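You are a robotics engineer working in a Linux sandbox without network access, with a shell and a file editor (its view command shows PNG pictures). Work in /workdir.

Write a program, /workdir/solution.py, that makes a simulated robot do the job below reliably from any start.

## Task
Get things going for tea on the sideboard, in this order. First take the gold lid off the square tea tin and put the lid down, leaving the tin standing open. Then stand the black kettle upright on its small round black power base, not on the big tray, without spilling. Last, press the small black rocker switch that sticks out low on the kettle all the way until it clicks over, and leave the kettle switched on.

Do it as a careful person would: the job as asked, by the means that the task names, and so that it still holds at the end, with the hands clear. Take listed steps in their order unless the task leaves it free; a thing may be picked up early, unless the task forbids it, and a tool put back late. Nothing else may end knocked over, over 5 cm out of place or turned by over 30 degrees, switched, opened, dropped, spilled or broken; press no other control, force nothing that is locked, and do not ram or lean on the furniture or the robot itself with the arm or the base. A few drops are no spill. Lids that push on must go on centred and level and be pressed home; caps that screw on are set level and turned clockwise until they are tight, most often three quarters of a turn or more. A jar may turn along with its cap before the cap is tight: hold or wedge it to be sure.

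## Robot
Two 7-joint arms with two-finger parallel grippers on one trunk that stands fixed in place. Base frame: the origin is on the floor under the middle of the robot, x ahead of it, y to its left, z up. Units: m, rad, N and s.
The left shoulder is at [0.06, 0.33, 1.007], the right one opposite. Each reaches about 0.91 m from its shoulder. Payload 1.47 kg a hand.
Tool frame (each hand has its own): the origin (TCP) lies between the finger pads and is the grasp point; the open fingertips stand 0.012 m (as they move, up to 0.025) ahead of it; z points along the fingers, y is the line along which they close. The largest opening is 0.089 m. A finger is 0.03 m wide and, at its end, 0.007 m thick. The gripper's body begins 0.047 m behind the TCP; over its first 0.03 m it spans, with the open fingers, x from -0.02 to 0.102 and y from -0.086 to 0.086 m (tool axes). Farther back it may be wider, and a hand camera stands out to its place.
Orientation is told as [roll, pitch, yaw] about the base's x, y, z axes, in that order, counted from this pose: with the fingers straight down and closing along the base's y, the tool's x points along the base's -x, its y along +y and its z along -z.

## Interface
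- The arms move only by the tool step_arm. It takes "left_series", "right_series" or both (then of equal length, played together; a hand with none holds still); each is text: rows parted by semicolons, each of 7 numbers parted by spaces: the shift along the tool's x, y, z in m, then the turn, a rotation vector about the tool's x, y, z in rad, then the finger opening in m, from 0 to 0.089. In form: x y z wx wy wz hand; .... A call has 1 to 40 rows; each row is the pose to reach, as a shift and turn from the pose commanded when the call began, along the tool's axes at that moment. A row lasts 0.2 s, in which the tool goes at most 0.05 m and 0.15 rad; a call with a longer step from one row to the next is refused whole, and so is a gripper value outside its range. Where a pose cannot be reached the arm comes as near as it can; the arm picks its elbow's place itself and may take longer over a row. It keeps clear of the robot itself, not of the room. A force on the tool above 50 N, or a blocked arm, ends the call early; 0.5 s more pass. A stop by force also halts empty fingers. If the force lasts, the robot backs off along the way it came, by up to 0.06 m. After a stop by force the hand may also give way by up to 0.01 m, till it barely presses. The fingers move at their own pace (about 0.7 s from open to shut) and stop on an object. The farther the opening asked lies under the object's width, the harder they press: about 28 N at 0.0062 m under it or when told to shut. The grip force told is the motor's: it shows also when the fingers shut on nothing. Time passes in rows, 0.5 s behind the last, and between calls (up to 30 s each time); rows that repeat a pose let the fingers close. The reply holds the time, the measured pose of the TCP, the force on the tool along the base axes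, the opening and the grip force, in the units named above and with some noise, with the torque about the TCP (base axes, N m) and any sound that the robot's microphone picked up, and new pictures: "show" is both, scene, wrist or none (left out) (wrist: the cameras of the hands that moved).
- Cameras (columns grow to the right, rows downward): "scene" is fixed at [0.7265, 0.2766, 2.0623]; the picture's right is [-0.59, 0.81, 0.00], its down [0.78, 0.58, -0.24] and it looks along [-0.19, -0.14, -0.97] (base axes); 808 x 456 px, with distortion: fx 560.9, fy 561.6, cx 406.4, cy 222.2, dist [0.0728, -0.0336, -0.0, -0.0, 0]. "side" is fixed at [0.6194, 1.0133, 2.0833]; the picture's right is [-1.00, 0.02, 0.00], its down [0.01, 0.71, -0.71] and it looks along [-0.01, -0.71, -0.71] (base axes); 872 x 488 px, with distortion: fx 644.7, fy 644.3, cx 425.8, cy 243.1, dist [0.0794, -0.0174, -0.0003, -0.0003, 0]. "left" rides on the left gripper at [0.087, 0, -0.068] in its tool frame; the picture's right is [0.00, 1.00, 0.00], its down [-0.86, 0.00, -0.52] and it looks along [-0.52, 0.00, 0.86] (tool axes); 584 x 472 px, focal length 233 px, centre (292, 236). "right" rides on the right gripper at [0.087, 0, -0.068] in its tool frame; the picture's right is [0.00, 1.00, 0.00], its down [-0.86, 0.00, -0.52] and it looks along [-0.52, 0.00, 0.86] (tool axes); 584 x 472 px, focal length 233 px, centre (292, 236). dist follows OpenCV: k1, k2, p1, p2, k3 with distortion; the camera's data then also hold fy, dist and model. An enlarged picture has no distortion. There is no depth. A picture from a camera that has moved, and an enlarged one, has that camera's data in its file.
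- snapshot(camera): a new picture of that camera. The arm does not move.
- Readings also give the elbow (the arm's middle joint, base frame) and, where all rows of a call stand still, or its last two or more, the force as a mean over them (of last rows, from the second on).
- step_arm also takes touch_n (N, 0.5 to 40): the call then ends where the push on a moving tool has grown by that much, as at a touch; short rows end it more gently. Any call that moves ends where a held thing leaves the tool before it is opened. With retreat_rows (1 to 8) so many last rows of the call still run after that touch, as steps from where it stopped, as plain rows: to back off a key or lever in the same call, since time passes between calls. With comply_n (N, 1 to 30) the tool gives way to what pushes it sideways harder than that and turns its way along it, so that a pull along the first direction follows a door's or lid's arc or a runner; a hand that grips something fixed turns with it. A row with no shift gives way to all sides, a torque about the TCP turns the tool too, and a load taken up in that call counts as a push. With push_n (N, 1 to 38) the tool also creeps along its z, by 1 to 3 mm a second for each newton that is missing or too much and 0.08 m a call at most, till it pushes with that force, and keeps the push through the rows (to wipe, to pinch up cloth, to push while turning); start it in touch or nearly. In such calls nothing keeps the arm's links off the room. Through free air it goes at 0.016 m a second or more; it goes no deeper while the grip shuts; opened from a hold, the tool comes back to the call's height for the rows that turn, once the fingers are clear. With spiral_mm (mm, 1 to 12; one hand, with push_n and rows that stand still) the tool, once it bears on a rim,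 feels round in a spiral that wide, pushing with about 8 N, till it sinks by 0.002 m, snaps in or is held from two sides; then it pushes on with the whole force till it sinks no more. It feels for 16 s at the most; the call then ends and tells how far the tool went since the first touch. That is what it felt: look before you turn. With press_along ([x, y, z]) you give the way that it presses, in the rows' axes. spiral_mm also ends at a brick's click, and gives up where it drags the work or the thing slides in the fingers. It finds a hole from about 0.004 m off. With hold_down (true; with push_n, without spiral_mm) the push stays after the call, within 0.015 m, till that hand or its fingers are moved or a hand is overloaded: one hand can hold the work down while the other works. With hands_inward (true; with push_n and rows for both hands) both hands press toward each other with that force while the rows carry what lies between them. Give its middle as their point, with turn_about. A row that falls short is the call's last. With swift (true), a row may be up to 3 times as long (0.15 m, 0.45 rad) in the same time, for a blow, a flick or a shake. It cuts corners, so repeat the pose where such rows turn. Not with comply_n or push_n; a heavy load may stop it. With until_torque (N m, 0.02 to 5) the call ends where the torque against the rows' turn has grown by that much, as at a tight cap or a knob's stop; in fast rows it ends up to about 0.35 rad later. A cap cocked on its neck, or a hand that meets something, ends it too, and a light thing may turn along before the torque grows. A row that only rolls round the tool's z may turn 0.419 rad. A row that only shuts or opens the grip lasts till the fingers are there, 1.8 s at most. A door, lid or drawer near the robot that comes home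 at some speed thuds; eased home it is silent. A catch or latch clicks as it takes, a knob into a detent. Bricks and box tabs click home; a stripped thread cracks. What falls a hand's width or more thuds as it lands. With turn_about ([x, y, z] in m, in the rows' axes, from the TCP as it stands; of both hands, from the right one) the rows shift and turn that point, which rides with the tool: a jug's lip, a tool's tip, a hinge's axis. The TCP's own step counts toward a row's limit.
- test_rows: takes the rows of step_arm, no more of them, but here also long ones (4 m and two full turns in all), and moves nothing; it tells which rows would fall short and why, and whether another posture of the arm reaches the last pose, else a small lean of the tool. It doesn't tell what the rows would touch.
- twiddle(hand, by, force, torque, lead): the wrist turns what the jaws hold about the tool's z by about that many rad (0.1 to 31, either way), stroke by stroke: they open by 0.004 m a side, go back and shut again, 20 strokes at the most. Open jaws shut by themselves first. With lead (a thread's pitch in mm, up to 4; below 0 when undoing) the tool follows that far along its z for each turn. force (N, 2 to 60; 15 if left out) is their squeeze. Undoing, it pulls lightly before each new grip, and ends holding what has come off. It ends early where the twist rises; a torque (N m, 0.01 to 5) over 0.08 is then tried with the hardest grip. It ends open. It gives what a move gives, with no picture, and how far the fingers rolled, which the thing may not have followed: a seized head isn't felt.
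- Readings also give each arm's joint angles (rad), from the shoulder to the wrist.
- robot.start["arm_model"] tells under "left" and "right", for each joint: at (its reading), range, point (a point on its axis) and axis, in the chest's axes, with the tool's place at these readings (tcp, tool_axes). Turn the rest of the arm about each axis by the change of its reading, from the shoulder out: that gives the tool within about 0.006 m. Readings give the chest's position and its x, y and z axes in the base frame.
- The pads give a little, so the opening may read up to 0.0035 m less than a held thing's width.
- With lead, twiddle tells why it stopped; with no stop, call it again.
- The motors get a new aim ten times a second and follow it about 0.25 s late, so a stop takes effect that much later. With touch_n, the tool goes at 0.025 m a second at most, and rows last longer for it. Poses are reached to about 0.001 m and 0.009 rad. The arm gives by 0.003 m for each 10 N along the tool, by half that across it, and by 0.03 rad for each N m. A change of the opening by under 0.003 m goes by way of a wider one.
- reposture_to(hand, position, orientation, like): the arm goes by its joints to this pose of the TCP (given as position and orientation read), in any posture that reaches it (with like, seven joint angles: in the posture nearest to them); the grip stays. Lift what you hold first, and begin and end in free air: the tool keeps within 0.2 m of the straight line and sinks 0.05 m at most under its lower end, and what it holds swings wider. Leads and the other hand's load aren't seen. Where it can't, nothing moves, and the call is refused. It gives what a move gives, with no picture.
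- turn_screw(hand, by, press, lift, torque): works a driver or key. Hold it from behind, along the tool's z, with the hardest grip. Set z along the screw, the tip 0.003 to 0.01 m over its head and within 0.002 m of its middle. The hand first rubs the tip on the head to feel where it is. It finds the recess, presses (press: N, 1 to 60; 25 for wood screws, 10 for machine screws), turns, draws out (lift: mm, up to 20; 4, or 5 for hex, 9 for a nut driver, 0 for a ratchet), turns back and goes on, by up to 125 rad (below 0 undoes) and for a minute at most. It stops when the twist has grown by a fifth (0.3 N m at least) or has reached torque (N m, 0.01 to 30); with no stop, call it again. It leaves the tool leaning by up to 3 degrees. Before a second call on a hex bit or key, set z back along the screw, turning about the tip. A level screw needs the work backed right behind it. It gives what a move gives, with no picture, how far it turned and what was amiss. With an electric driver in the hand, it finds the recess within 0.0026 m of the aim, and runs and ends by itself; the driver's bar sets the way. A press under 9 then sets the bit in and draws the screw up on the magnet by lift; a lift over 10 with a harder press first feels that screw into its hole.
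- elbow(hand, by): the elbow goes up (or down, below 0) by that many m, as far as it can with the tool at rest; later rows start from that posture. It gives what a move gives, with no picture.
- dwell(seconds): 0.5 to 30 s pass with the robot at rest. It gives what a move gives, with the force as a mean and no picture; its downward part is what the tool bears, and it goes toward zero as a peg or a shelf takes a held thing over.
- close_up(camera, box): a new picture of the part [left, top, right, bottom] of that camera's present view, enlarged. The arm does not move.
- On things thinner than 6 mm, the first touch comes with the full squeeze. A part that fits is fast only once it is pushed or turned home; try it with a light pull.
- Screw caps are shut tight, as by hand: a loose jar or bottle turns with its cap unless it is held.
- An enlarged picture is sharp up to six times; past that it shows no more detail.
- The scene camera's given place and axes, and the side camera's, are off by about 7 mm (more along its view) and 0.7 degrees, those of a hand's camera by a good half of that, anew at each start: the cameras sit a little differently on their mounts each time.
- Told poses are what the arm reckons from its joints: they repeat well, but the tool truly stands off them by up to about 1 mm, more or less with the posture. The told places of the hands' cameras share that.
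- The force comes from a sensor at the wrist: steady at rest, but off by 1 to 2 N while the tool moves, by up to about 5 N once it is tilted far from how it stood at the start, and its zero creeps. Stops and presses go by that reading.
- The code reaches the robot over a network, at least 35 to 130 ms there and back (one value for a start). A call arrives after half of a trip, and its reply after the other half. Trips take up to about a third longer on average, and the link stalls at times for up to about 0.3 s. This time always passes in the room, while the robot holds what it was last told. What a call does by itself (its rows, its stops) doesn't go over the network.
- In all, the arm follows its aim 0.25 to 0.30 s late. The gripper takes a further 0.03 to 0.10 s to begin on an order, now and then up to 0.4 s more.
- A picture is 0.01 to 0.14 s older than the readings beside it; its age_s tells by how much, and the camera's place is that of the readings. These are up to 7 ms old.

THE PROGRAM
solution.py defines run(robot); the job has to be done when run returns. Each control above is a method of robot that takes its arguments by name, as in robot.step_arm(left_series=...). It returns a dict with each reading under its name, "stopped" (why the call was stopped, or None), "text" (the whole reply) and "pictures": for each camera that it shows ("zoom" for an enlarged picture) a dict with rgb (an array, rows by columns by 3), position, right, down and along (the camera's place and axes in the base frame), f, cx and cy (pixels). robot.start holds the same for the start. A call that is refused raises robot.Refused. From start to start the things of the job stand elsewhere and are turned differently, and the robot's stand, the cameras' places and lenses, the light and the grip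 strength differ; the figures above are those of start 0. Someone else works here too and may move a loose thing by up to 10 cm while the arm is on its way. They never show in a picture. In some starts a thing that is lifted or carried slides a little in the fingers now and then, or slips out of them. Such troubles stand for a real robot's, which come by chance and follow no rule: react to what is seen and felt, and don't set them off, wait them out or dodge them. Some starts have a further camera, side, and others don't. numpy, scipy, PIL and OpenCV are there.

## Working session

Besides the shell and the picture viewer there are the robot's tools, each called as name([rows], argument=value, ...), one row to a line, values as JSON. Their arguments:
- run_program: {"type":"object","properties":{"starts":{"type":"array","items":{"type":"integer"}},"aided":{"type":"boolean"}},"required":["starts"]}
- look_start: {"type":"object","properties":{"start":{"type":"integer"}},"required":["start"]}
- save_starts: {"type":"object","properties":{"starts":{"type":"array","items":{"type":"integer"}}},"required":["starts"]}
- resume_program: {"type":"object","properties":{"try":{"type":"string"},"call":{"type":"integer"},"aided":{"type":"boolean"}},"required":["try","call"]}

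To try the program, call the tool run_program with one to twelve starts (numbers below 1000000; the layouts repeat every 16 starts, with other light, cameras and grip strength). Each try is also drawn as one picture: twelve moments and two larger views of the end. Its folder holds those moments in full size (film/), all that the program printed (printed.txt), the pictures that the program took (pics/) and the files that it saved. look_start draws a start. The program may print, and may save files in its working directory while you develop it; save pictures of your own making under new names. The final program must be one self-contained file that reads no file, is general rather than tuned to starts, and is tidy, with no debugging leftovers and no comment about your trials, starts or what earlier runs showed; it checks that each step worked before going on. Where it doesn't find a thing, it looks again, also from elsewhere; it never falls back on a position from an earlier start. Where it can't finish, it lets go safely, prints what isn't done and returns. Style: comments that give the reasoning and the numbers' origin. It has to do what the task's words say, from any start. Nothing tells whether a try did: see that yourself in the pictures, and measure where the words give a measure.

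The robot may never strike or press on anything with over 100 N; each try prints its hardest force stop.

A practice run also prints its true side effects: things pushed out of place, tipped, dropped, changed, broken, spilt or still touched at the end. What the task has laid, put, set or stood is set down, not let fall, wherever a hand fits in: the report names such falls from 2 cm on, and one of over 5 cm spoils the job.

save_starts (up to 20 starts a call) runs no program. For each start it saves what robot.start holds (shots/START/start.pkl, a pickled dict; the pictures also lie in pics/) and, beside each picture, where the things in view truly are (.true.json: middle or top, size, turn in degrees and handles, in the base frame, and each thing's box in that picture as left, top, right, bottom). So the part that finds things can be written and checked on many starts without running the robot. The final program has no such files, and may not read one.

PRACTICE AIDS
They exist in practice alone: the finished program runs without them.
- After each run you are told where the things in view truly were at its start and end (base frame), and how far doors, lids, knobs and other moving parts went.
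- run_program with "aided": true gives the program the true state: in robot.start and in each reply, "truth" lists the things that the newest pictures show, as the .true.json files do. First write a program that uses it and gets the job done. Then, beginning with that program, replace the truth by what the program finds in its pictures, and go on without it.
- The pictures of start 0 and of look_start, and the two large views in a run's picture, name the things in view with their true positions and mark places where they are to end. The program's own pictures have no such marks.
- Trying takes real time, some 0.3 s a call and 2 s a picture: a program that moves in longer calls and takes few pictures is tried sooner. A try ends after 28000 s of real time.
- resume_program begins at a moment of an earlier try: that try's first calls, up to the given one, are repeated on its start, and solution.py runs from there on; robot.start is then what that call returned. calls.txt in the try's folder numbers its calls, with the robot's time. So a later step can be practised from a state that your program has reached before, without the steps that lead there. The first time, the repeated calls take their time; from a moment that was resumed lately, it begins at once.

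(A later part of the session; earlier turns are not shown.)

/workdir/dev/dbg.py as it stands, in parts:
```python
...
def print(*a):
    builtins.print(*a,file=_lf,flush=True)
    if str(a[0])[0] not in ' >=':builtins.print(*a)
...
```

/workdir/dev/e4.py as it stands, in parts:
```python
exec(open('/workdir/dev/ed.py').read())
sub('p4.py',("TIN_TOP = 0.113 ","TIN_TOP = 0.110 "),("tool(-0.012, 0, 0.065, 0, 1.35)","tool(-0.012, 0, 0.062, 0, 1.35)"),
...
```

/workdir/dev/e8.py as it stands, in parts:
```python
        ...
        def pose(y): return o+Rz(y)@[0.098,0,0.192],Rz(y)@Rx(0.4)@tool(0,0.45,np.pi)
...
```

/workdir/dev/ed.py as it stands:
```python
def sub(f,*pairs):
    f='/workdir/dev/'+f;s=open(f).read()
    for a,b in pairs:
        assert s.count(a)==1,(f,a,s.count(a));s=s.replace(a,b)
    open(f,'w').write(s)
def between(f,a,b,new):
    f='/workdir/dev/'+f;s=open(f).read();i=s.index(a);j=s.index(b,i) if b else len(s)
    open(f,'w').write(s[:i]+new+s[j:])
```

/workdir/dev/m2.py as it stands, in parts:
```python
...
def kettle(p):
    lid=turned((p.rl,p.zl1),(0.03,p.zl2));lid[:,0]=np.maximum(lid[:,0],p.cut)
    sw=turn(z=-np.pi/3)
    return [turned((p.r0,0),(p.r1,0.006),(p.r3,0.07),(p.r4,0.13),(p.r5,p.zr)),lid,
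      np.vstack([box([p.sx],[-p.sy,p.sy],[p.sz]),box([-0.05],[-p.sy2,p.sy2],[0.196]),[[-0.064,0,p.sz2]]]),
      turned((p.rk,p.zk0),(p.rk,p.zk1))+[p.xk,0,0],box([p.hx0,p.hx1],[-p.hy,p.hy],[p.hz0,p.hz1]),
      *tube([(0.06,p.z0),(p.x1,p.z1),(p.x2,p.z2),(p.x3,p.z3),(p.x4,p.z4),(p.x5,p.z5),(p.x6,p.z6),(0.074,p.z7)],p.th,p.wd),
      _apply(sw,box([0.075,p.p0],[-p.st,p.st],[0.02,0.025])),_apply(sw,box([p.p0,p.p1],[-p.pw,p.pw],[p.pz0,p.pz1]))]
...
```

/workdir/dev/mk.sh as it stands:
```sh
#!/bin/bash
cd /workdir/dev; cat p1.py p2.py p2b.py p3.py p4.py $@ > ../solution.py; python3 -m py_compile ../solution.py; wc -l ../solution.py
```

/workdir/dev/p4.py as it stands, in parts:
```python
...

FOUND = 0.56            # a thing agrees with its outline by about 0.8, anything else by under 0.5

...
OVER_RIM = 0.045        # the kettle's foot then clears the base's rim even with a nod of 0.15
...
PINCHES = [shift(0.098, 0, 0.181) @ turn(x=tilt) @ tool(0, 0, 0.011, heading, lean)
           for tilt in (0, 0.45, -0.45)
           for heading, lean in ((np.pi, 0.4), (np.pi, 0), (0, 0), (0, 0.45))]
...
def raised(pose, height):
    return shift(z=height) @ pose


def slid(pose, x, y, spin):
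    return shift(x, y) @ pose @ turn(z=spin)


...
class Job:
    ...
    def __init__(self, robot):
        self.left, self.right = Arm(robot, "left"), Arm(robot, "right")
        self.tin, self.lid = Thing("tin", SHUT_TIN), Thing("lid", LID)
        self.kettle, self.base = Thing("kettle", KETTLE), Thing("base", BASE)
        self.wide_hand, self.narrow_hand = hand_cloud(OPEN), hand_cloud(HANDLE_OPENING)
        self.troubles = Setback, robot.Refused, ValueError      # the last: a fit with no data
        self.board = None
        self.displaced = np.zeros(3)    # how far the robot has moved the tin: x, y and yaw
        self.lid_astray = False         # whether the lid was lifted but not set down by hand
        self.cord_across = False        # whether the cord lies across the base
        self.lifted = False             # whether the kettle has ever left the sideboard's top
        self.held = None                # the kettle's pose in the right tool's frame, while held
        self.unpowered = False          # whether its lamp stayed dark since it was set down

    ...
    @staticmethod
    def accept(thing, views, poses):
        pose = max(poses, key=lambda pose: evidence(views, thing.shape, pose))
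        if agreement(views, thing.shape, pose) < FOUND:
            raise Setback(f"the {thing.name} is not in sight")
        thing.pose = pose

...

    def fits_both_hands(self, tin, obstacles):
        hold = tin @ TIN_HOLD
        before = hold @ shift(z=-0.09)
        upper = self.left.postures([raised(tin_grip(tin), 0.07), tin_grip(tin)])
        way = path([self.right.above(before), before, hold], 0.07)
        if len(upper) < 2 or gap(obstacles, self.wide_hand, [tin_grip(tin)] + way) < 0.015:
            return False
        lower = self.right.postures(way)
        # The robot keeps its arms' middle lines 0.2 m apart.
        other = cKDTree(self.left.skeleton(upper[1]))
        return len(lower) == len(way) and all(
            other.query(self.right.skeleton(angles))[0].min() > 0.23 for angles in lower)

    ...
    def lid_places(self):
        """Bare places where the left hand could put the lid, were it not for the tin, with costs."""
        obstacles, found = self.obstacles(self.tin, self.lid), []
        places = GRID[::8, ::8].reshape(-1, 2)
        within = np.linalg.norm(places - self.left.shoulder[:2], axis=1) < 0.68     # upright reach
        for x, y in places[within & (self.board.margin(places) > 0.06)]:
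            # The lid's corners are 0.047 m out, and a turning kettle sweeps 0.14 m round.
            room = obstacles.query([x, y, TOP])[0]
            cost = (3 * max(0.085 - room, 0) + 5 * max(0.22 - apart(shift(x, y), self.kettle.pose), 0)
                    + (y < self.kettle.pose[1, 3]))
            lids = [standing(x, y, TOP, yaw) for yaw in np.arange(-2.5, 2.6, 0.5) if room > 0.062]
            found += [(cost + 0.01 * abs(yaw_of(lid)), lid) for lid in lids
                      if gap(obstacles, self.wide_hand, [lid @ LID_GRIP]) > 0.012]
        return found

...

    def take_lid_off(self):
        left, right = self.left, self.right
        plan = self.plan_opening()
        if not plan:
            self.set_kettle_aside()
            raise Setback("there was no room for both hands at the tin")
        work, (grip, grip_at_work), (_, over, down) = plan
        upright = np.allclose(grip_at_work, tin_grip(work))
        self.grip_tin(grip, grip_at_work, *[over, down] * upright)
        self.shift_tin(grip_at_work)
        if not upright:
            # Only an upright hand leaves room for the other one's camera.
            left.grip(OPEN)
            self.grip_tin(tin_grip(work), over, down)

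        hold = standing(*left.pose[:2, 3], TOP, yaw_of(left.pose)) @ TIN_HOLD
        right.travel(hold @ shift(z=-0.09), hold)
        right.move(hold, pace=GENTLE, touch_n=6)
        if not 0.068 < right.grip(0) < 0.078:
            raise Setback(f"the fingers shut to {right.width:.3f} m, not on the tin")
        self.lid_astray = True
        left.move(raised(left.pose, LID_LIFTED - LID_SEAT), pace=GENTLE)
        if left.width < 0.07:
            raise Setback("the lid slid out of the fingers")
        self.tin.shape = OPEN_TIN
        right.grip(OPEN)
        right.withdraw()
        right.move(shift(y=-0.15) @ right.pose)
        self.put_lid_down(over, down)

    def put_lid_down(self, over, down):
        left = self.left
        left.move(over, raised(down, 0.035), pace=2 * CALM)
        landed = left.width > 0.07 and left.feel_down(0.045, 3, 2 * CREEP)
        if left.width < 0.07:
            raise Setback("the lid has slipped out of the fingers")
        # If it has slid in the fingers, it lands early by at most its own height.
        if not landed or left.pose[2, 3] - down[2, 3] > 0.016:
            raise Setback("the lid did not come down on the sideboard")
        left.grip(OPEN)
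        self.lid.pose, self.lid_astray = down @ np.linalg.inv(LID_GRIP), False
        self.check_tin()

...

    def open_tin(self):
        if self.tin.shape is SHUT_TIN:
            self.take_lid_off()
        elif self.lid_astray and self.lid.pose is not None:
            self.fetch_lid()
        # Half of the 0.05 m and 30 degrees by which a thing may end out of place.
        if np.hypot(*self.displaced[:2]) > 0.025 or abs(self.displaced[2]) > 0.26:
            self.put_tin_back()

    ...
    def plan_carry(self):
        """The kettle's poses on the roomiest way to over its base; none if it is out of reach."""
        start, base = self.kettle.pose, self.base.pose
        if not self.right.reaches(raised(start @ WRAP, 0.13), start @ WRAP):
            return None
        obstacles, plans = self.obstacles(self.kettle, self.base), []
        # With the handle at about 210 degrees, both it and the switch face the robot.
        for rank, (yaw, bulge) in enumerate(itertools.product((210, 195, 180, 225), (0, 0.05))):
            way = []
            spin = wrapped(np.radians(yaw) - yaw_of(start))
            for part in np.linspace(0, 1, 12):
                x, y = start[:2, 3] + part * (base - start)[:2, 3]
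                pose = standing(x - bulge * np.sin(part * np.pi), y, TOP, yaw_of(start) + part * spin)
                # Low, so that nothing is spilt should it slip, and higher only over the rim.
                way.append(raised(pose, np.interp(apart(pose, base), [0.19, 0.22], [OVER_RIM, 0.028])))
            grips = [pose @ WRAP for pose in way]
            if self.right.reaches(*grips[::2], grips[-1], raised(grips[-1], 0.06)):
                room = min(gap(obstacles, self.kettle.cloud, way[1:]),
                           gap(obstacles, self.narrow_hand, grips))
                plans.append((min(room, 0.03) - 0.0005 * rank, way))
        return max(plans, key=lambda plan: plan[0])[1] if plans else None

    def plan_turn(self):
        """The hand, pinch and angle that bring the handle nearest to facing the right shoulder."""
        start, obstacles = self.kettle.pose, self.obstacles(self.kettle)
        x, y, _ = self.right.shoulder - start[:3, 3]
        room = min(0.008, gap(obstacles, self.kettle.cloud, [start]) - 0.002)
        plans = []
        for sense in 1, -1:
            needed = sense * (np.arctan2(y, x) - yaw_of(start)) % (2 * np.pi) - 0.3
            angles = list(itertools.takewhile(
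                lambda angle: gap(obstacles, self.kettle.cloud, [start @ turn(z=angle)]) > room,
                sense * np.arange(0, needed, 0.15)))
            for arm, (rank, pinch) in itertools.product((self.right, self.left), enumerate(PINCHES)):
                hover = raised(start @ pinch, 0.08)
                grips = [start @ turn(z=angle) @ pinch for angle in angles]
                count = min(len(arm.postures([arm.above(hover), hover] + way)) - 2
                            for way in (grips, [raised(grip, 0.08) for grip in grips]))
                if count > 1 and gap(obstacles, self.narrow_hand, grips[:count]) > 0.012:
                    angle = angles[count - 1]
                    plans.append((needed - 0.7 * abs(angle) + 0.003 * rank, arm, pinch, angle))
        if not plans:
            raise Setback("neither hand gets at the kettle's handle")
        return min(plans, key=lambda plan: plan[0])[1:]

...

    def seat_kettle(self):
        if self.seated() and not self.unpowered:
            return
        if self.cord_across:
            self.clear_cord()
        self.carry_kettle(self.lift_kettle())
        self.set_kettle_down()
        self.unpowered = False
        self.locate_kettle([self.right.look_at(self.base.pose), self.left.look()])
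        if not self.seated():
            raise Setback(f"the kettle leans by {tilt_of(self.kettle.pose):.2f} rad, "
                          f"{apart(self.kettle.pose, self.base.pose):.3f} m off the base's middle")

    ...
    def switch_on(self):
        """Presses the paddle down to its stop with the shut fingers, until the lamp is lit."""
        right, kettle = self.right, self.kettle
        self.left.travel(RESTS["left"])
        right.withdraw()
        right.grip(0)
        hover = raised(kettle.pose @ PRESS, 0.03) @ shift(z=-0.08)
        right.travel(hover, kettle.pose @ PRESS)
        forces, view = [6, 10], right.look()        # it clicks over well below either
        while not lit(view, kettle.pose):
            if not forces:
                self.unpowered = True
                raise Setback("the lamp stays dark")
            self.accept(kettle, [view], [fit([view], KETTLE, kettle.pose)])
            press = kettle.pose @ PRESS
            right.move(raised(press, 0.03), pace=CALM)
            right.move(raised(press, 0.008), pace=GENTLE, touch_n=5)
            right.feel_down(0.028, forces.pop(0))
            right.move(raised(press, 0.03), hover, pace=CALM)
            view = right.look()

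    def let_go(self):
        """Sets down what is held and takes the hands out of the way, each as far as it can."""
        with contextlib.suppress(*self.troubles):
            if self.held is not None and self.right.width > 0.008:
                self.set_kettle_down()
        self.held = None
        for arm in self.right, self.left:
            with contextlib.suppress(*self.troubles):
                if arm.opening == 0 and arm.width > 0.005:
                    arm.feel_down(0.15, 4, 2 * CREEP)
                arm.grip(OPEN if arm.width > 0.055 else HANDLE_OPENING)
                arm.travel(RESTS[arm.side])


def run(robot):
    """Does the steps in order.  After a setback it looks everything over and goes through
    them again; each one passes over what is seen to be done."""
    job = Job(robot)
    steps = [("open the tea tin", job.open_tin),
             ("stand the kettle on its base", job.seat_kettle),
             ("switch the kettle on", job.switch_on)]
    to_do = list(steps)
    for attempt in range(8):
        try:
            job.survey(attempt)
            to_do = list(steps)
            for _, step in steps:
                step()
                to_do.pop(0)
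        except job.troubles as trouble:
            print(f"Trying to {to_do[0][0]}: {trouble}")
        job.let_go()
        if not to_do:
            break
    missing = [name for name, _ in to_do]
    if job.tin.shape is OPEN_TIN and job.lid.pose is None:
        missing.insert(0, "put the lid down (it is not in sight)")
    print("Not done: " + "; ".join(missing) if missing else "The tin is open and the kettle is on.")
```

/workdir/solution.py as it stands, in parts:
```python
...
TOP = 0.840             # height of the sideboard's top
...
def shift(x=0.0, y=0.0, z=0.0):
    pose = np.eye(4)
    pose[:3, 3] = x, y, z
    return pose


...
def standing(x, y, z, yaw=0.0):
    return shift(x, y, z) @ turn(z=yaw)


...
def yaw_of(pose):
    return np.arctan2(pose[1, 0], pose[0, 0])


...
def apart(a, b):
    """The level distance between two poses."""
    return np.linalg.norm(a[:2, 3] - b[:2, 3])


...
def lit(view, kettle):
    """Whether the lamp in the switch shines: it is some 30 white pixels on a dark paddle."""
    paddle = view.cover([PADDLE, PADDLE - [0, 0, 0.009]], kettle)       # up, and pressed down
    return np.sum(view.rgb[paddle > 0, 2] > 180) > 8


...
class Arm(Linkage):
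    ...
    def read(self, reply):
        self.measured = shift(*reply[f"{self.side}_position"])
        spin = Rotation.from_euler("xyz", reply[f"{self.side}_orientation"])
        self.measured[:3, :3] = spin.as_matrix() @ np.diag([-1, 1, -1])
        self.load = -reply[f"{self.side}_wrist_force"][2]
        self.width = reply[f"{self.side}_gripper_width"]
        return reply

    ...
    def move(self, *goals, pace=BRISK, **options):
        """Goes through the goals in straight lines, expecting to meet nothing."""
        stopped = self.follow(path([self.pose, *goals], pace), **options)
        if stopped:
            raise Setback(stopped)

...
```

```bash
cd /workdir/dev; cat > e5.py <<'E'
exec(open('/workdir/dev/ed.py').read())
sub('p4.py',
('"""Bare places where the left hand could put the lid, were it not for the tin, with costs."""','"""Bare places for the lid, with their costs; the tin is left out, since it may move."""'),
('''            cost = (3 * max(0.085 - room, 0) + 5 * max(0.22 - apart(shift(x, y), self.kettle.pose), 0)
                    + (y < self.kettle.pose[1, 3]))
''','''            cost = (3 * max(0.085 - room, 0)
                    + 5 * max(0.22 - apart(shift(x, y), self.kettle.pose), 0)
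                    + (y < self.kettle.pose[1, 3]))         # the kettle's way to its base
'''),
('''                pose = standing(x - bulge * np.sin(part * np.pi), y, TOP, yaw_of(start) + part * spin)
                # Low, so that nothing is spilt should it slip, and higher only over the rim.
                way.append(raised(pose, np.interp(apart(pose, base), [0.19, 0.22], [OVER_RIM, 0.028])))
''','''                x -= bulge * np.sin(part * np.pi)
                # Low, so that nothing is spilt should it slip, and higher only towards the
                # rim, which its foot meets at 0.168 m between their middles.
                height = np.interp(apart(shift(x, y), base), [0.19, 0.22], [OVER_RIM, 0.028])
                way.append(standing(x, y, TOP + height, yaw_of(start) + part * spin))
'''),
('itertools.product((self.right, self.left), enumerate(PINCHES))','itertools.product(self.arms, enumerate(PINCHES))'),
('''        self.tin, self.lid = Thing''','''        self.arms = self.right, self.left
        self.tin, self.lid = Thing'''),
('        for arm in self.right, self.left:\n','        for arm in self.arms:\n'),
("FOUND = 0.56            # a thing agrees with its outline by about 0.8, anything else by under 0.5",
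 "FOUND = 0.56            # an outline agrees with its thing by about 0.8, by chance by about 0.4"),
('''    def accept(thing, views, poses):
''','''    def accept(thing, views, poses):
        """Takes the likeliest of these poses for the thing's, if it agrees with the views."""
'''),
('''    def fits_both_hands(self, tin, obstacles):
''','''    def fits_both_hands(self, tin, obstacles):
        """Whether the left hand gets at this tin from above and the right one from the side."""
'''),
('''    def take_lid_off(self):
''','''    def take_lid_off(self):
        """The right hand holds the tin down while the left one pulls the lid straight up."""
'''),
('''    def put_lid_down(self, over, down):
''','''    def put_lid_down(self, over, down):
        """Carries the lid to its place and lets go only once it is felt to land."""
'''),
('''    def open_tin(self):
''','''    def open_tin(self):
        """The first step: the tin ends open where it stood, with its lid lying beside it."""
'''),
('''    def seat_kettle(self):
''','''    def seat_kettle(self):
        """The second step: the kettle ends upright in the base's recess, its switch in reach."""
'''),
('"""Presses the paddle down to its stop with the shut fingers, until the lamp is lit."""','"""The last step: the shut fingers press the paddle to its stop, and the lamp lights."""'),
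('''def slid(pose, x, y, spin):
''','''def slid(pose, x, y, spin):
    """The pose shifted on the level and turned about its own upright."""
'''),
('''    """Does the steps in order.  After a setback it looks everything over and goes through
    them again; each one passes over what is seen to be done."""
''','''    """Does the steps in their order.

    After a setback it lets go, looks everything over anew and goes through the steps
    again; each of them passes over what is seen to be done.
    """
'''))
E
grep -q "self.arms" p4.py || python3 e5.py; ./mk.sh; awk 'length>100 {print FILENAME": "FNR": "$0}' ../solution.py; grep -n -E "truth|open\(|pickle" ../solution.py; cp ../solution.py final_v1.py
```

```text
1374 ../solution.py
```

run_program(starts=[2001,2002])

```text
start 2001: the program ran to its end; ended at 309 s after 175 calls; force stops 0; side effects: none; picture: runs/031_start2001/film.png
truly, at the start (base frame, m): tea tin middle [0.682, 0.281, 0.896], turned -136.0 degrees; kettle middle [0.64, 0.037, 0.938], turned 143.0 degrees; kettle base middle [0.757, -0.306, 0.851], turned -90.0 degrees; kettle switch middle [0.679, 0.128, 0.862], turned to -0.0 degrees (shut 0.0, open 14.0); kettle lid middle [0.662, 0.019, 1.039], turned to -0.0 degrees (shut 0.0, open 82.0)
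truly, at the end (base frame, m): tea tin middle [0.682, 0.279, 0.896], turned -133.0 degrees; kettle middle [0.732, -0.325, 0.954], turned -149.0 degrees; kettle base middle [0.757, -0.306, 0.851], turned -90.0 degrees; kettle switch middle [0.662, -0.256, 0.869], turned to 14.0 degrees (shut 0.0, open 14.0); kettle lid middle [0.756, -0.311, 1.055], turned to -0.0 degrees (shut 0.0, open 82.0); saucer middle [0.642, 0.49, 0.85], turned 180.0 degrees; lid middle [0.575, 0.227, 0.849], turned 37.0 degrees
truly, parts that move: kettle switch turns from 0 (shut) to 14 (open) degrees: -0 at the start, -0 to 14 on the way, 14 at the end; kettle lid turns from 0 (shut) to 82 (open) degrees: -0 at the start, -0 to -0 on the way, -0 at the end; top sideboard drawer slides from 0 (shut) to 348 (open) mm: 0 at the start, 0 to 0 on the way, 0 at the end
The tin is open and the kettle is on.

start 2002: the program ran to its end; ended at 299 s after 167 calls; force stops 0; side effects: none; picture: runs/031_start2002/film.png
truly, at the start (base frame, m): tea tin middle [0.635, 0.286, 0.896], turned -106.0 degrees; kettle middle [0.674, 0.055, 0.938], turned -103.0 degrees; kettle base middle [0.791, -0.241, 0.851], turned -27.0 degrees; kettle switch middle [0.574, 0.054, 0.862], turned to -0.0 degrees (shut 0.0, open 14.0); kettle lid middle [0.681, 0.082, 1.039], turned to -0.0 degrees (shut 0.0, open 82.0)
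truly, at the end (base frame, m): tea tin middle [0.639, 0.286, 0.896], turned -107.0 degrees; kettle middle [0.765, -0.256, 0.954], turned -150.0 degrees; kettle base middle [0.791, -0.241, 0.851], turned -27.0 degrees; kettle switch middle [0.696, -0.186, 0.868], turned to 14.0 degrees (shut 0.0, open 14.0); kettle lid middle [0.789, -0.243, 1.055], turned to -0.0 degrees (shut 0.0, open 82.0); saucer middle [0.642, 0.49, 0.85], turned 180.0 degrees; lid middle [0.577, 0.196, 0.849], turned -65.0 degrees
truly, parts that move: kettle switch turns from 0 (shut) to 14 (open) degrees: -0 at the start, -0 to 14 on the way, 14 at the end; kettle lid turns from 0 (shut) to 82 (open) degrees: -0 at the start, -0 to -0 on the way, -0 at the end; top sideboard drawer slides from 0 (shut) to 348 (open) mm: 0 at the start, 0 to 0 on the way, 0 at the end
The tin is open and the kettle is on.
```

run_program(starts=[2000,2003,2004,2005,2006,2007,2008])

```text
start 2000: the program ran to its end; ended at 391 s after 222 calls; force stops 0; side effects: none; picture: runs/032_start2000/film.png
truly, at the start (base frame, m): tea tin middle [0.793, 0.213, 0.896], turned 167.0 degrees; kettle middle [0.681, -0.034, 0.938], turned -82.0 degrees; kettle base middle [0.791, -0.296, 0.851], turned -149.0 degrees; kettle switch middle [0.589, -0.071, 0.862], turned to -0.0 degrees (shut 0.0, open 14.0); kettle lid middle [0.678, -0.007, 1.039], turned to -0.0 degrees (shut 0.0, open 82.0)
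truly, at the end (base frame, m): tea tin middle [0.795, 0.21, 0.896], turned 166.0 degrees; kettle middle [0.766, -0.311, 0.954], turned -149.0 degrees; kettle base middle [0.791, -0.296, 0.851], turned -149.0 degrees; kettle switch middle [0.696, -0.242, 0.869], turned to 14.0 degrees (shut 0.0, open 14.0); kettle lid middle [0.79, -0.297, 1.055], turned to -0.0 degrees (shut 0.0, open 82.0); lid middle [0.625, 0.292, 0.849], turned 90.0 degrees; saucer middle [0.692, 0.44, 0.85], turned 180.0 degrees
truly, parts that move: kettle switch turns from 0 (shut) to 14 (open) degrees: -0 at the start, -0 to 14 on the way, 14 at the end; kettle lid turns from 0 (shut) to 82 (open) degrees: -0 at the start, -0 to -0 on the way, -0 at the end; top sideboard drawer slides from 0 (shut) to 348 (open) mm: 0 at the start, 0 to 0 on the way, 0 at the end
Trying to open the tea tin: the lid did not come down on the sideboard
The tin is open and the kettle is on.

start 2003: the program ran to its end; ended at 270 s after 167 calls; force stops 0; side effects: none; picture: runs/032_start2003/film.png
truly, at the start (base frame, m): tea tin middle [0.718, 0.164, 0.896], turned -65.0 degrees; kettle middle [0.669, -0.023, 0.938], turned -169.0 degrees; kettle base middle [0.853, -0.325, 0.851], turned -119.0 degrees; kettle switch middle [0.627, 0.067, 0.862], turned to -0.0 degrees (shut 0.0, open 14.0); kettle lid middle [0.697, -0.018, 1.039], turned to -0.0 degrees (shut 0.0, open 82.0); lid middle [0.718, 0.164, 0.947], turned -65.0 degrees
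truly, at the end (base frame, m): tea tin middle [0.72, 0.165, 0.896], turned -63.0 degrees; kettle middle [0.825, -0.341, 0.954], turned -148.0 degrees; kettle base middle [0.853, -0.325, 0.851], turned -119.0 degrees; kettle switch middle [0.755, -0.273, 0.869], turned to 14.0 degrees (shut 0.0, open 14.0); kettle lid middle [0.849, -0.327, 1.055], turned to -0.0 degrees (shut 0.0, open 82.0); lid middle [0.577, 0.195, 0.849], turned -61.0 degrees
truly, parts that move: kettle switch turns from 0 (shut) to 14 (open) degrees: -0 at the start, -0 to 14 on the way, 14 at the end; kettle lid turns from 0 (shut) to 82 (open) degrees: -0 at the start, -0 to -0 on the way, -0 at the end; top sideboard drawer slides from 0 (shut) to 348 (open) mm: 0 at the start, 0 to 0 on the way, 0 at the end
The tin is open and the kettle is on.

start 2004: the program ran to its end; ended at 220 s after 137 calls; force stops 0; side effects: none; picture: runs/032_start2004/film.png
truly, at the start (base frame, m): tea tin middle [0.629, 0.122, 0.896], turned -88.0 degrees; kettle middle [0.628, -0.041, 0.938], turned -178.0 degrees; kettle base middle [0.784, -0.353, 0.851], turned -100.0 degrees; kettle switch middle [0.6, 0.054, 0.862], turned to -0.0 degrees (shut 0.0, open 14.0); kettle lid middle [0.656, -0.041, 1.039], turned to -0.0 degrees (shut 0.0, open 82.0); lid middle [0.629, 0.122, 0.947], turned -88.0 degrees
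truly, at the end (base frame, m): tea tin middle [0.629, 0.122, 0.896], turned -88.0 degrees; kettle middle [0.759, -0.37, 0.954], turned -150.0 degrees; kettle base middle [0.784, -0.353, 0.851], turned -100.0 degrees; kettle switch middle [0.691, -0.299, 0.869], turned to 14.0 degrees (shut 0.0, open 14.0); kettle lid middle [0.783, -0.357, 1.055], turned to -0.0 degrees (shut 0.0, open 82.0); saucer middle [0.642, 0.44, 0.85], turned 180.0 degrees
truly, parts that move: kettle switch turns from 0 (shut) to 14 (open) degrees: -0 at the start, -0 to 14 on the way, 14 at the end; kettle lid turns from 0 (shut) to 82 (open) degrees: -0 at the start, -0 to -0 on the way, -0 at the end; top sideboard drawer slides from 0 (shut) to 348 (open) mm: 0 at the start, 0 to 0 on the way, 0 at the end
The tin is open and the kettle is on.

start 2005: the program ran to its end; ended at 229 s after 143 calls; force stops 0; side effects: none; picture: runs/032_start2005/film.png
truly, at the start (base frame, m): tea tin middle [0.622, 0.265, 0.896], turned 32.0 degrees; kettle middle [0.65, 0.055, 0.938], turned -116.0 degrees; kettle base middle [0.792, -0.24, 0.851], turned 154.0 degrees; kettle switch middle [0.553, 0.076, 0.862], turned to -0.0 degrees (shut 0.0, open 14.0); lid middle [0.622, 0.265, 0.947], turned 32.0 degrees; kettle lid middle [0.663, 0.08, 1.039], turned to -0.0 degrees (shut 0.0, open 82.0)
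truly, at the end (base frame, m): tea tin middle [0.623, 0.265, 0.896], turned 32.0 degrees; kettle middle [0.766, -0.256, 0.954], turned -150.0 degrees; kettle base middle [0.792, -0.24, 0.851], turned 154.0 degrees; kettle switch middle [0.698, -0.185, 0.869], turned to 14.0 degrees (shut 0.0, open 14.0); lid middle [0.576, 0.373, 0.849], turned -114.0 degrees; kettle lid middle [0.79, -0.243, 1.055], turned to -0.0 degrees (shut 0.0, open 82.0); saucer middle [0.642, 0.49, 0.85], turned 180.0 degrees
truly, parts that move: kettle switch turns from 0 (shut) to 14 (open) degrees: -0 at the start, -0 to 14 on the way, 14 at the end; kettle lid turns from 0 (shut) to 82 (open) degrees: -0 at the start, -0 to -0 on the way, -0 at the end
The tin is open and the kettle is on.

start 2006: the program ran to its end; ended at 281 s after 171 calls; force stops 0; side effects: none; picture: runs/032_start2006/film.png
truly, at the start (base frame, m): tea tin middle [0.719, 0.21, 0.896], turned 155.0 degrees; kettle middle [0.696, -0.041, 0.938], turned -111.0 degrees; kettle base middle [0.792, -0.291, 0.851], turned 166.0 degrees; kettle switch middle [0.597, -0.028, 0.862], turned to -0.0 degrees (shut 0.0, open 14.0); kettle lid middle [0.706, -0.015, 1.039], turned to -0.0 degrees (shut 0.0, open 82.0); sponge middle [0.672, 0.68, 0.86]
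truly, at the end (base frame, m): tea tin middle [0.723, 0.206, 0.896], turned 158.0 degrees; kettle middle [0.765, -0.304, 0.954], turned -150.0 degrees; kettle base middle [0.792, -0.291, 0.851], turned 166.0 degrees; kettle switch middle [0.697, -0.234, 0.869], turned to 14.0 degrees (shut 0.0, open 14.0); kettle lid middle [0.79, -0.291, 1.055], turned to -0.0 degrees (shut 0.0, open 82.0); saucer middle [0.642, 0.44, 0.85], turned 180.0 degrees
truly, parts that move: kettle switch turns from 0 (shut) to 14 (open) degrees: -0 at the start, -0 to 14 on the way, 14 at the end; kettle lid turns from 0 (shut) to 82 (open) degrees: -0 at the start, -0 to -0 on the way, -0 at the end; top sideboard drawer slides from 0 (shut) to 348 (open) mm: 0 at the start, 0 to 0 on the way, 0 at the end
The tin is open and the kettle is on.

start 2007: the program ran to its end; ended at 281 s after 162 calls; force stops 0; side effects: none; picture: runs/032_start2007/film.png
truly, at the start (base frame, m): tea tin middle [0.58, 0.306, 0.896], turned -31.0 degrees; kettle middle [0.663, 0.014, 0.938], turned 108.0 degrees; kettle base middle [0.764, -0.363, 0.851], turned -107.0 degrees; kettle switch middle [0.748, 0.066, 0.862], turned to -0.0 degrees (shut 0.0, open 14.0); kettle lid middle [0.671, -0.013, 1.039], turned to -0.0 degrees (shut 0.0, open 82.0); lid middle [0.58, 0.306, 0.947], turned -31.0 degrees
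truly, at the end (base frame, m): tea tin middle [0.581, 0.305, 0.896], turned -30.0 degrees; kettle middle [0.737, -0.377, 0.954], turned -150.0 degrees; kettle base middle [0.764, -0.363, 0.851], turned -107.0 degrees; kettle switch middle [0.669, -0.306, 0.869], turned to 14.0 degrees (shut 0.0, open 14.0); kettle lid middle [0.762, -0.364, 1.055], turned to -0.0 degrees (shut 0.0, open 82.0); saucer middle [0.642, 0.44, 0.85], turned -180.0 degrees
truly, parts that move: kettle switch turns from 0 (shut) to 14 (open) degrees: -0 at the start, -0 to 14 on the way, 14 at the end; kettle lid turns from 0 (shut) to 82 (open) degrees: -0 at the start, -0 to -0 on the way, -0 at the end; top sideboard drawer slides from 0 (shut) to 348 (open) mm: 0 at the start, 0 to 0 on the way, 0 at the end
The tin is open and the kettle is on.

start 2008: the program ran to its end; ended at 264 s after 157 calls; force stops 0; side effects: none; picture: runs/032_start2008/film.png
truly, at the start (base frame, m): tea tin middle [0.696, 0.193, 0.896], turned -119.0 degrees; kettle middle [0.639, 0.0, 0.938], turned 180.0 degrees; kettle base middle [0.791, -0.291, 0.851], turned 175.0 degrees; kettle switch middle [0.615, 0.096, 0.862], turned to -0.0 degrees (shut 0.0, open 14.0); kettle lid middle [0.667, -0.001, 1.039], turned to -0.0 degrees (shut 0.0, open 82.0); lid middle [0.696, 0.193, 0.947], turned -119.0 degrees
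truly, at the end (base frame, m): tea tin middle [0.698, 0.194, 0.896], turned -116.0 degrees; kettle middle [0.766, -0.304, 0.954], turned -151.0 degrees; kettle base middle [0.791, -0.291, 0.851], turned 175.0 degrees; kettle switch middle [0.7, -0.232, 0.869], turned to 14.0 degrees (shut 0.0, open 14.0); kettle lid middle [0.791, -0.291, 1.055], turned to -0.0 degrees (shut 0.0, open 82.0); saucer middle [0.642, 0.44, 0.85], turned 180.0 degrees; lid middle [0.575, 0.259, 0.849], turned -90.0 degrees
truly, parts that move: kettle switch turns from 0 (shut) to 14 (open) degrees: -0 at the start, -0 to 14 on the way, 14 at the end; kettle lid turns from 0 (shut) to 82 (open) degrees: -0 at the start, -0 to -0 on the way, -0 at the end; top sideboard drawer slides from 0 (shut) to 348 (open) mm: 0 at the start, 0 to 0 on the way, 0 at the end
The tin is open and the kettle is on.
```

```bash
cd /workdir/runs/032_start2000; ls; sed -n 52,66p calls.txt | cut -c1-230; ls pics | sed -n 1,70p | grep png | xargs
```

```text
calls.txt
film
film.png
pics
printed.txt
solution.py
52 114.2 s step_arm
53 117.0 s step_arm
54 118.2 s step_arm
55 121.2 s reposture_to
56 122.4 s step_arm
57 123.8 s step_arm
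58 127.3 s step_arm
59 129.3 s reposture_to
60 130.5 s step_arm
61 132.6 s reposture_to
62 133.6 s dwell
63 133.7 s snapshot
64 136.1 s reposture_to
65 137.2 s dwell
66 137.2 s snapshot
000_left.png 000_right.png 000_scene.png 000_side.png 005_left.png 008_left.png 012_left.png 015_left.png 021_right.png 024_right.png 028_right.png 031_right.png 036_left.png 051_left.png 081_left.png 085_left.png 088_left.png 092_left.png 096_right.png 100_right.png 103_right.png 106_right.png 111_left.png 123_left.png 127_left.png 131_left.png 143_left.png 146_left.png 154_right.png 162_right.png 171_right.png 179_right.png 181_left.png 185_right.png 187_left.png
```

```bash
cd /workdir/runs/032_start2000; sed -n 42,54p calls.txt | xargs; cd /workdir/dev; cat > ../solution.py <<'E'
def run(robot):
    r=robot.start
    print({k:v for k,v in r.items() if k.startswith('left') and 'joint' not in k or k in('stopped','clock','heard')})
E
```

```text
42 83.2 s step_arm 43 84.6 s step_arm 44 89.1 s reposture_to 45 91.5 s step_arm 46 96.7 s step_arm 47 98.1 s step_arm 48 100.8 s step_arm 49 102.2 s step_arm 50 106.0 s step_arm 51 107.6 s step_arm 52 114.2 s step_arm 53 117.0 s step_arm 54 118.2 s step_arm
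```

resume_program(try="032_start2000", call=53, aided=true)

```text
start 2000: the program ran to its end; ended at 117 s after 0 calls; force stops 0; side effects: tea tin was pushed out of place; tea tin/cap is still touched; picture: runs/033_start2000/film.png
truly, at the start (base frame, m): tea tin middle [0.793, 0.213, 0.896], turned 167.0 degrees; kettle middle [0.681, -0.034, 0.938], turned -82.0 degrees; kettle base middle [0.791, -0.296, 0.851], turned -149.0 degrees; kettle switch middle [0.589, -0.071, 0.862], turned to -0.0 degrees (shut 0.0, open 14.0); kettle lid middle [0.678, -0.007, 1.039], turned to -0.0 degrees (shut 0.0, open 82.0)
truly, at the end (base frame, m): tea tin middle [0.714, 0.212, 0.896], turned -165.0 degrees; kettle middle [0.681, -0.034, 0.938], turned -82.0 degrees; kettle base middle [0.791, -0.296, 0.851], turned -149.0 degrees; kettle switch middle [0.589, -0.071, 0.862], turned to -0.0 degrees (shut 0.0, open 14.0); lid middle [0.624, 0.292, 0.849], turned 94.0 degrees; saucer middle [0.692, 0.44, 0.85], turned 180.0 degrees; teaspoon middle [0.8, 0.37, 0.847], turned -90.0 degrees; top sideboard drawer middle [0.723, 0.25, 0.661], slid to 0.0 (shut 0.0, open 0.348); kettle lid middle [0.678, -0.007, 1.039], turned to -0.0 degrees (shut 0.0, open 82.0); coffee cup middle [0.91, 0.342, 0.874], turned 170.0 degrees; sugar bowl middle [0.912, 0.19, 0.872], turned 180.0 degrees; sugar bowl lid middle [0.912, 0.19, 0.916], turned 180.0 degrees; coffee cup middle [0.91, 0.457, 0.874], turned -170.0 degrees; sponge middle [0.722, 0.68, 0.86]; coffee jar middle [0.922, 0.02, 0.921], turned -90.0 degrees; lid middle [0.922, 0.02, 0.993], turned -90.0 degrees
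truly, parts that move: kettle switch turns from 0 (shut) to 14 (open) degrees: -0 at the start, -0 to -0 on the way, -0 at the end; kettle lid turns from 0 (shut) to 82 (open) degrees: -0 at the start, -0 to -0 on the way, -0 at the end; top sideboard drawer slides from 0 (shut) to 348 (open) mm: 0 at the start, 0 to 0 on the way, 0 at the end
{'stopped': "stopped in row 11 (left hand): the force on the tool changed by as much as was asked; the commanded pose now lies on the row's line, as far along as the tool got", 'clock': 117.0, 'left_position': [0.624, 0.2923, 0.8715], 'left_orientation': [0.0, -0.002, 1.644], 'left_wrist_force': [-0.2, 0.2, 0.5], 'left_moment': [-0.02, 0.01, 0.0], 'left_gripper_width': 0.0781, 'left_finger_force': 27.6, 'left_elbow': [0.227, 0.34, 1.2531]}
```

```bash
cd /workdir; cp dev/final_v1.py solution.py; cmp solution.py runs/032_start2000/solution.py && wc -l solution.py
```

```text
1374 solution.py
```

run_program(starts=[2009,2010,2011,2012,2013,2014,2015])

```text
start 2009: the program ran to its end; ended at 302 s after 168 calls; force stops 0; side effects: none; picture: runs/034_start2009/film.png
truly, at the start (base frame, m): tea tin middle [0.651, 0.258, 0.896], turned 159.0 degrees; kettle middle [0.623, 0.017, 0.938], turned -75.0 degrees; kettle base middle [0.791, -0.291, 0.851], turned -171.0 degrees; kettle switch middle [0.537, -0.031, 0.862], turned to -0.0 degrees (shut 0.0, open 14.0); kettle lid middle [0.616, 0.045, 1.039], turned to -0.0 degrees (shut 0.0, open 82.0); lid middle [0.651, 0.258, 0.947], turned 159.0 degrees
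truly, at the end (base frame, m): tea tin middle [0.652, 0.259, 0.896], turned 160.0 degrees; kettle middle [0.766, -0.307, 0.954], turned -150.0 degrees; kettle base middle [0.791, -0.291, 0.851], turned -171.0 degrees; kettle switch middle [0.698, -0.236, 0.869], turned to 14.0 degrees (shut 0.0, open 14.0); kettle lid middle [0.79, -0.294, 1.055], turned to -0.0 degrees (shut 0.0, open 82.0); saucer middle [0.642, 0.44, 0.85], turned 180.0 degrees
truly, parts that move: kettle switch turns from 0 (shut) to 14 (open) degrees: -0 at the start, -0 to 14 on the way, 14 at the end; kettle lid turns from 0 (shut) to 82 (open) degrees: -0 at the start, -0 to -0 on the way, -0 at the end; top sideboard drawer slides from 0 (shut) to 348 (open) mm: 0 at the start, 0 to 0 on the way, 0 at the end
The tin is open and the kettle is on.

start 2010: the program ran to its end; ended at 234 s after 137 calls; force stops 0; side effects: none; picture: runs/034_start2010/film.png
truly, at the start (base frame, m): tea tin middle [0.571, 0.152, 0.896], turned -64.0 degrees; kettle middle [0.639, -0.05, 0.938], turned 180.0 degrees; kettle base middle [0.844, -0.351, 0.851], turned 8.0 degrees; kettle switch middle [0.615, 0.046, 0.862], turned to -0.0 degrees (shut 0.0, open 14.0); lid middle [0.571, 0.152, 0.947], turned -64.0 degrees; kettle lid middle [0.667, -0.051, 1.039], turned to -0.0 degrees (shut 0.0, open 82.0)
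truly, at the end (base frame, m): tea tin middle [0.571, 0.152, 0.896], turned -64.0 degrees; kettle middle [0.817, -0.365, 0.954], turned -150.0 degrees; kettle base middle [0.844, -0.351, 0.851], turned 8.0 degrees; kettle switch middle [0.75, -0.294, 0.868], turned to 14.0 degrees (shut 0.0, open 14.0); saucer middle [0.642, 0.39, 0.85], turned 180.0 degrees; kettle lid middle [0.842, -0.351, 1.055], turned to -0.0 degrees (shut 0.0, open 82.0); sponge middle [0.672, 0.63, 0.86]
truly, parts that move: kettle switch turns from 0 (shut) to 14 (open) degrees: -0 at the start, -0 to 14 on the way, 14 at the end; kettle lid turns from 0 (shut) to 82 (open) degrees: -0 at the start, -0 to -0 on the way, -0 at the end; top sideboard drawer slides from 0 (shut) to 348 (open) mm: 0 at the start, 0 to 0 on the way, 0 at the end
The tin is open and the kettle is on.

start 2011: the program ran to its end; ended at 306 s after 171 calls; force stops 0; side effects: none; picture: runs/034_start2011/film.png
truly, at the start (base frame, m): tea tin middle [0.577, 0.201, 0.896], turned -82.0 degrees; kettle middle [0.646, 0.025, 0.938], turned 14.0 degrees; kettle base middle [0.85, -0.311, 0.851], turned 115.0 degrees; kettle switch middle [0.694, -0.063, 0.862], turned to -0.0 degrees (shut 0.0, open 14.0); kettle lid middle [0.619, 0.018, 1.039], turned to -0.0 degrees (shut 0.0, open 82.0); lid middle [0.577, 0.201, 0.947], turned -82.0 degrees
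truly, at the end (base frame, m): tea tin middle [0.577, 0.202, 0.896], turned -82.0 degrees; kettle middle [0.813, -0.298, 0.954], turned -149.0 degrees; kettle base middle [0.838, -0.284, 0.851], turned 122.0 degrees; kettle switch middle [0.744, -0.228, 0.869], turned to 14.0 degrees (shut 0.0, open 14.0); saucer middle [0.642, 0.44, 0.85], turned 180.0 degrees; kettle lid middle [0.838, -0.285, 1.055], turned to -0.0 degrees (shut 0.0, open 82.0)
truly, parts that move: kettle switch turns from 0 (shut) to 14 (open) degrees: -0 at the start, -0 to 14 on the way, 14 at the end; kettle lid turns from 0 (shut) to 82 (open) degrees: -0 at the start, -0 to -0 on the way, -0 at the end; top sideboard drawer slides from 0 (shut) to 348 (open) mm: 0 at the start, 0 to 0 on the way, 0 at the end
The tin is open and the kettle is on.

start 2012: the program ran to its end; ended at 273 s after 156 calls; force stops 0; side effects: none; picture: runs/034_start2012/film.png
truly, at the start (base frame, m): tea tin middle [0.578, 0.209, 0.896], turned 132.0 degrees; kettle middle [0.681, -0.005, 0.938], turned -5.0 degrees; kettle base middle [0.791, -0.291, 0.851], turned -19.0 degrees; kettle switch middle [0.697, -0.103, 0.862], turned to -0.0 degrees (shut 0.0, open 14.0); lid middle [0.578, 0.209, 0.947], turned 132.0 degrees; kettle lid middle [0.653, -0.002, 1.039], turned to -0.0 degrees (shut 0.0, open 82.0)
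truly, at the end (base frame, m): tea tin middle [0.578, 0.209, 0.896], turned 132.0 degrees; kettle middle [0.767, -0.307, 0.954], turned -150.0 degrees; kettle base middle [0.791, -0.291, 0.851], turned -19.0 degrees; kettle switch middle [0.698, -0.236, 0.869], turned to 14.0 degrees (shut 0.0, open 14.0); kettle lid middle [0.791, -0.293, 1.055], turned to -0.0 degrees (shut 0.0, open 82.0); saucer middle [0.642, 0.44, 0.85], turned 180.0 degrees
truly, parts that move: kettle switch turns from 0 (shut) to 14 (open) degrees: -0 at the start, -0 to 14 on the way, 14 at the end; kettle lid turns from 0 (shut) to 82 (open) degrees: -0 at the start, -0 to -0 on the way, -0 at the end
The tin is open and the kettle is on.

start 2013: the program ran to its end; ended at 230 s after 132 calls; force stops 0; side effects: none; picture: runs/034_start2013/film.png
truly, at the start (base frame, m): tea tin middle [0.65, 0.305, 0.896], turned -69.0 degrees; kettle middle [0.612, 0.018, 0.938], turned -171.0 degrees; kettle base middle [0.796, -0.334, 0.851], turned -101.0 degrees; kettle switch middle [0.573, 0.109, 0.862], turned to -0.0 degrees (shut 0.0, open 14.0); kettle lid middle [0.64, 0.022, 1.039], turned to -0.0 degrees (shut 0.0, open 82.0)
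truly, at the end (base frame, m): tea tin middle [0.649, 0.306, 0.896], turned -69.0 degrees; kettle middle [0.769, -0.352, 0.954], turned -149.0 degrees; kettle base middle [0.796, -0.334, 0.851], turned -101.0 degrees; kettle switch middle [0.7, -0.282, 0.869], turned to 14.0 degrees (shut 0.0, open 14.0); kettle lid middle [0.793, -0.338, 1.055], turned to -0.0 degrees (shut 0.0, open 82.0); saucer middle [0.642, 0.44, 0.85], turned -180.0 degrees
truly, parts that move: kettle switch turns from 0 (shut) to 14 (open) degrees: -0 at the start, -0 to 14 on the way, 14 at the end; kettle lid turns from 0 (shut) to 82 (open) degrees: -0 at the start, -0 to -0 on the way, -0 at the end; top sideboard drawer slides from 0 (shut) to 348 (open) mm: 0 at the start, 0 to 0 on the way, 0 at the end
The tin is open and the kettle is on.

start 2014: the program ran to its end; ended at 297 s after 176 calls; force stops 0; side effects: none; picture: runs/034_start2014/film.png
truly, at the start (base frame, m): tea tin middle [0.755, 0.282, 0.896], turned -3.0 degrees; kettle middle [0.582, -0.142, 0.938], turned -87.0 degrees; kettle base middle [0.792, -0.241, 0.851], turned 4.0 degrees; kettle switch middle [0.487, -0.17, 0.862], turned to -0.0 degrees (shut 0.0, open 14.0); kettle lid middle [0.582, -0.114, 1.039], turned to -0.0 degrees (shut 0.0, open 82.0)
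truly, at the end (base frame, m): tea tin middle [0.757, 0.283, 0.896], turned -4.0 degrees; kettle middle [0.765, -0.256, 0.954], turned -151.0 degrees; kettle base middle [0.792, -0.241, 0.851], turned 4.0 degrees; kettle switch middle [0.699, -0.184, 0.869], turned to 14.0 degrees (shut 0.0, open 14.0); kettle lid middle [0.79, -0.243, 1.055], turned to -0.0 degrees (shut 0.0, open 82.0); saucer middle [0.642, 0.49, 0.85], turned 180.0 degrees
truly, parts that move: kettle switch turns from 0 (shut) to 14 (open) degrees: -0 at the start, -0 to 14 on the way, 14 at the end; kettle lid turns from 0 (shut) to 82 (open) degrees: -0 at the start, -0 to -0 on the way, -0 at the end; top sideboard drawer slides from 0 (shut) to 348 (open) mm: 0 at the start, 0 to 0 on the way, 0 at the end
The tin is open and the kettle is on.

start 2015: the program ran to its end; ended at 274 s after 159 calls; force stops 0; side effects: none; picture: runs/034_start2015/film.png
truly, at the start (base frame, m): tea tin middle [0.606, 0.188, 0.896], turned -175.0 degrees; kettle middle [0.615, -0.079, 0.938], turned 84.0 degrees; kettle base middle [0.788, -0.314, 0.851], turned -6.0 degrees; kettle switch middle [0.714, -0.065, 0.862], turned to -0.0 degrees (shut 0.0, open 14.0); kettle lid middle [0.612, -0.107, 1.039], turned to -0.0 degrees (shut 0.0, open 82.0); lid middle [0.606, 0.188, 0.947], turned -175.0 degrees
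truly, at the end (base frame, m): tea tin middle [0.606, 0.188, 0.896], turned -176.0 degrees; kettle middle [0.762, -0.331, 0.954], turned -150.0 degrees; kettle base middle [0.788, -0.314, 0.851], turned -6.0 degrees; kettle switch middle [0.694, -0.26, 0.869], turned to 14.0 degrees (shut 0.0, open 14.0); kettle lid middle [0.786, -0.317, 1.055], turned to -0.0 degrees (shut 0.0, open 82.0); saucer middle [0.642, 0.44, 0.85], turned 180.0 degrees
truly, parts that move: kettle switch turns from 0 (shut) to 14 (open) degrees: -0 at the start, -0 to 14 on the way, 14 at the end; kettle lid turns from 0 (shut) to 82 (open) degrees: -0 at the start, -0 to -0 on the way, -0 at the end
The tin is open and the kettle is on.
```

```bash
cd /workdir/runs; python3 - <<'E'
import glob,cv2,numpy as np
ims=[]
for d in sorted(glob.glob('03[124]_start2*'),key=lambda d:d[-4:]):
    im=cv2.imread(d+'/film.png')[660:980,190:570].copy();cv2.putText(im,d[-4:],(300,305),0,0.7,(255,255,255),2);ims.append(im)
cv2.imwrite('/workdir/dev/ends.jpg',np.vstack([np.hstack(ims[i:i+4]) for i in range(0,16,4)]))
E
cmp /workdir/solution.py 034_start2015/solution.py && echo same
```

```text
same
```

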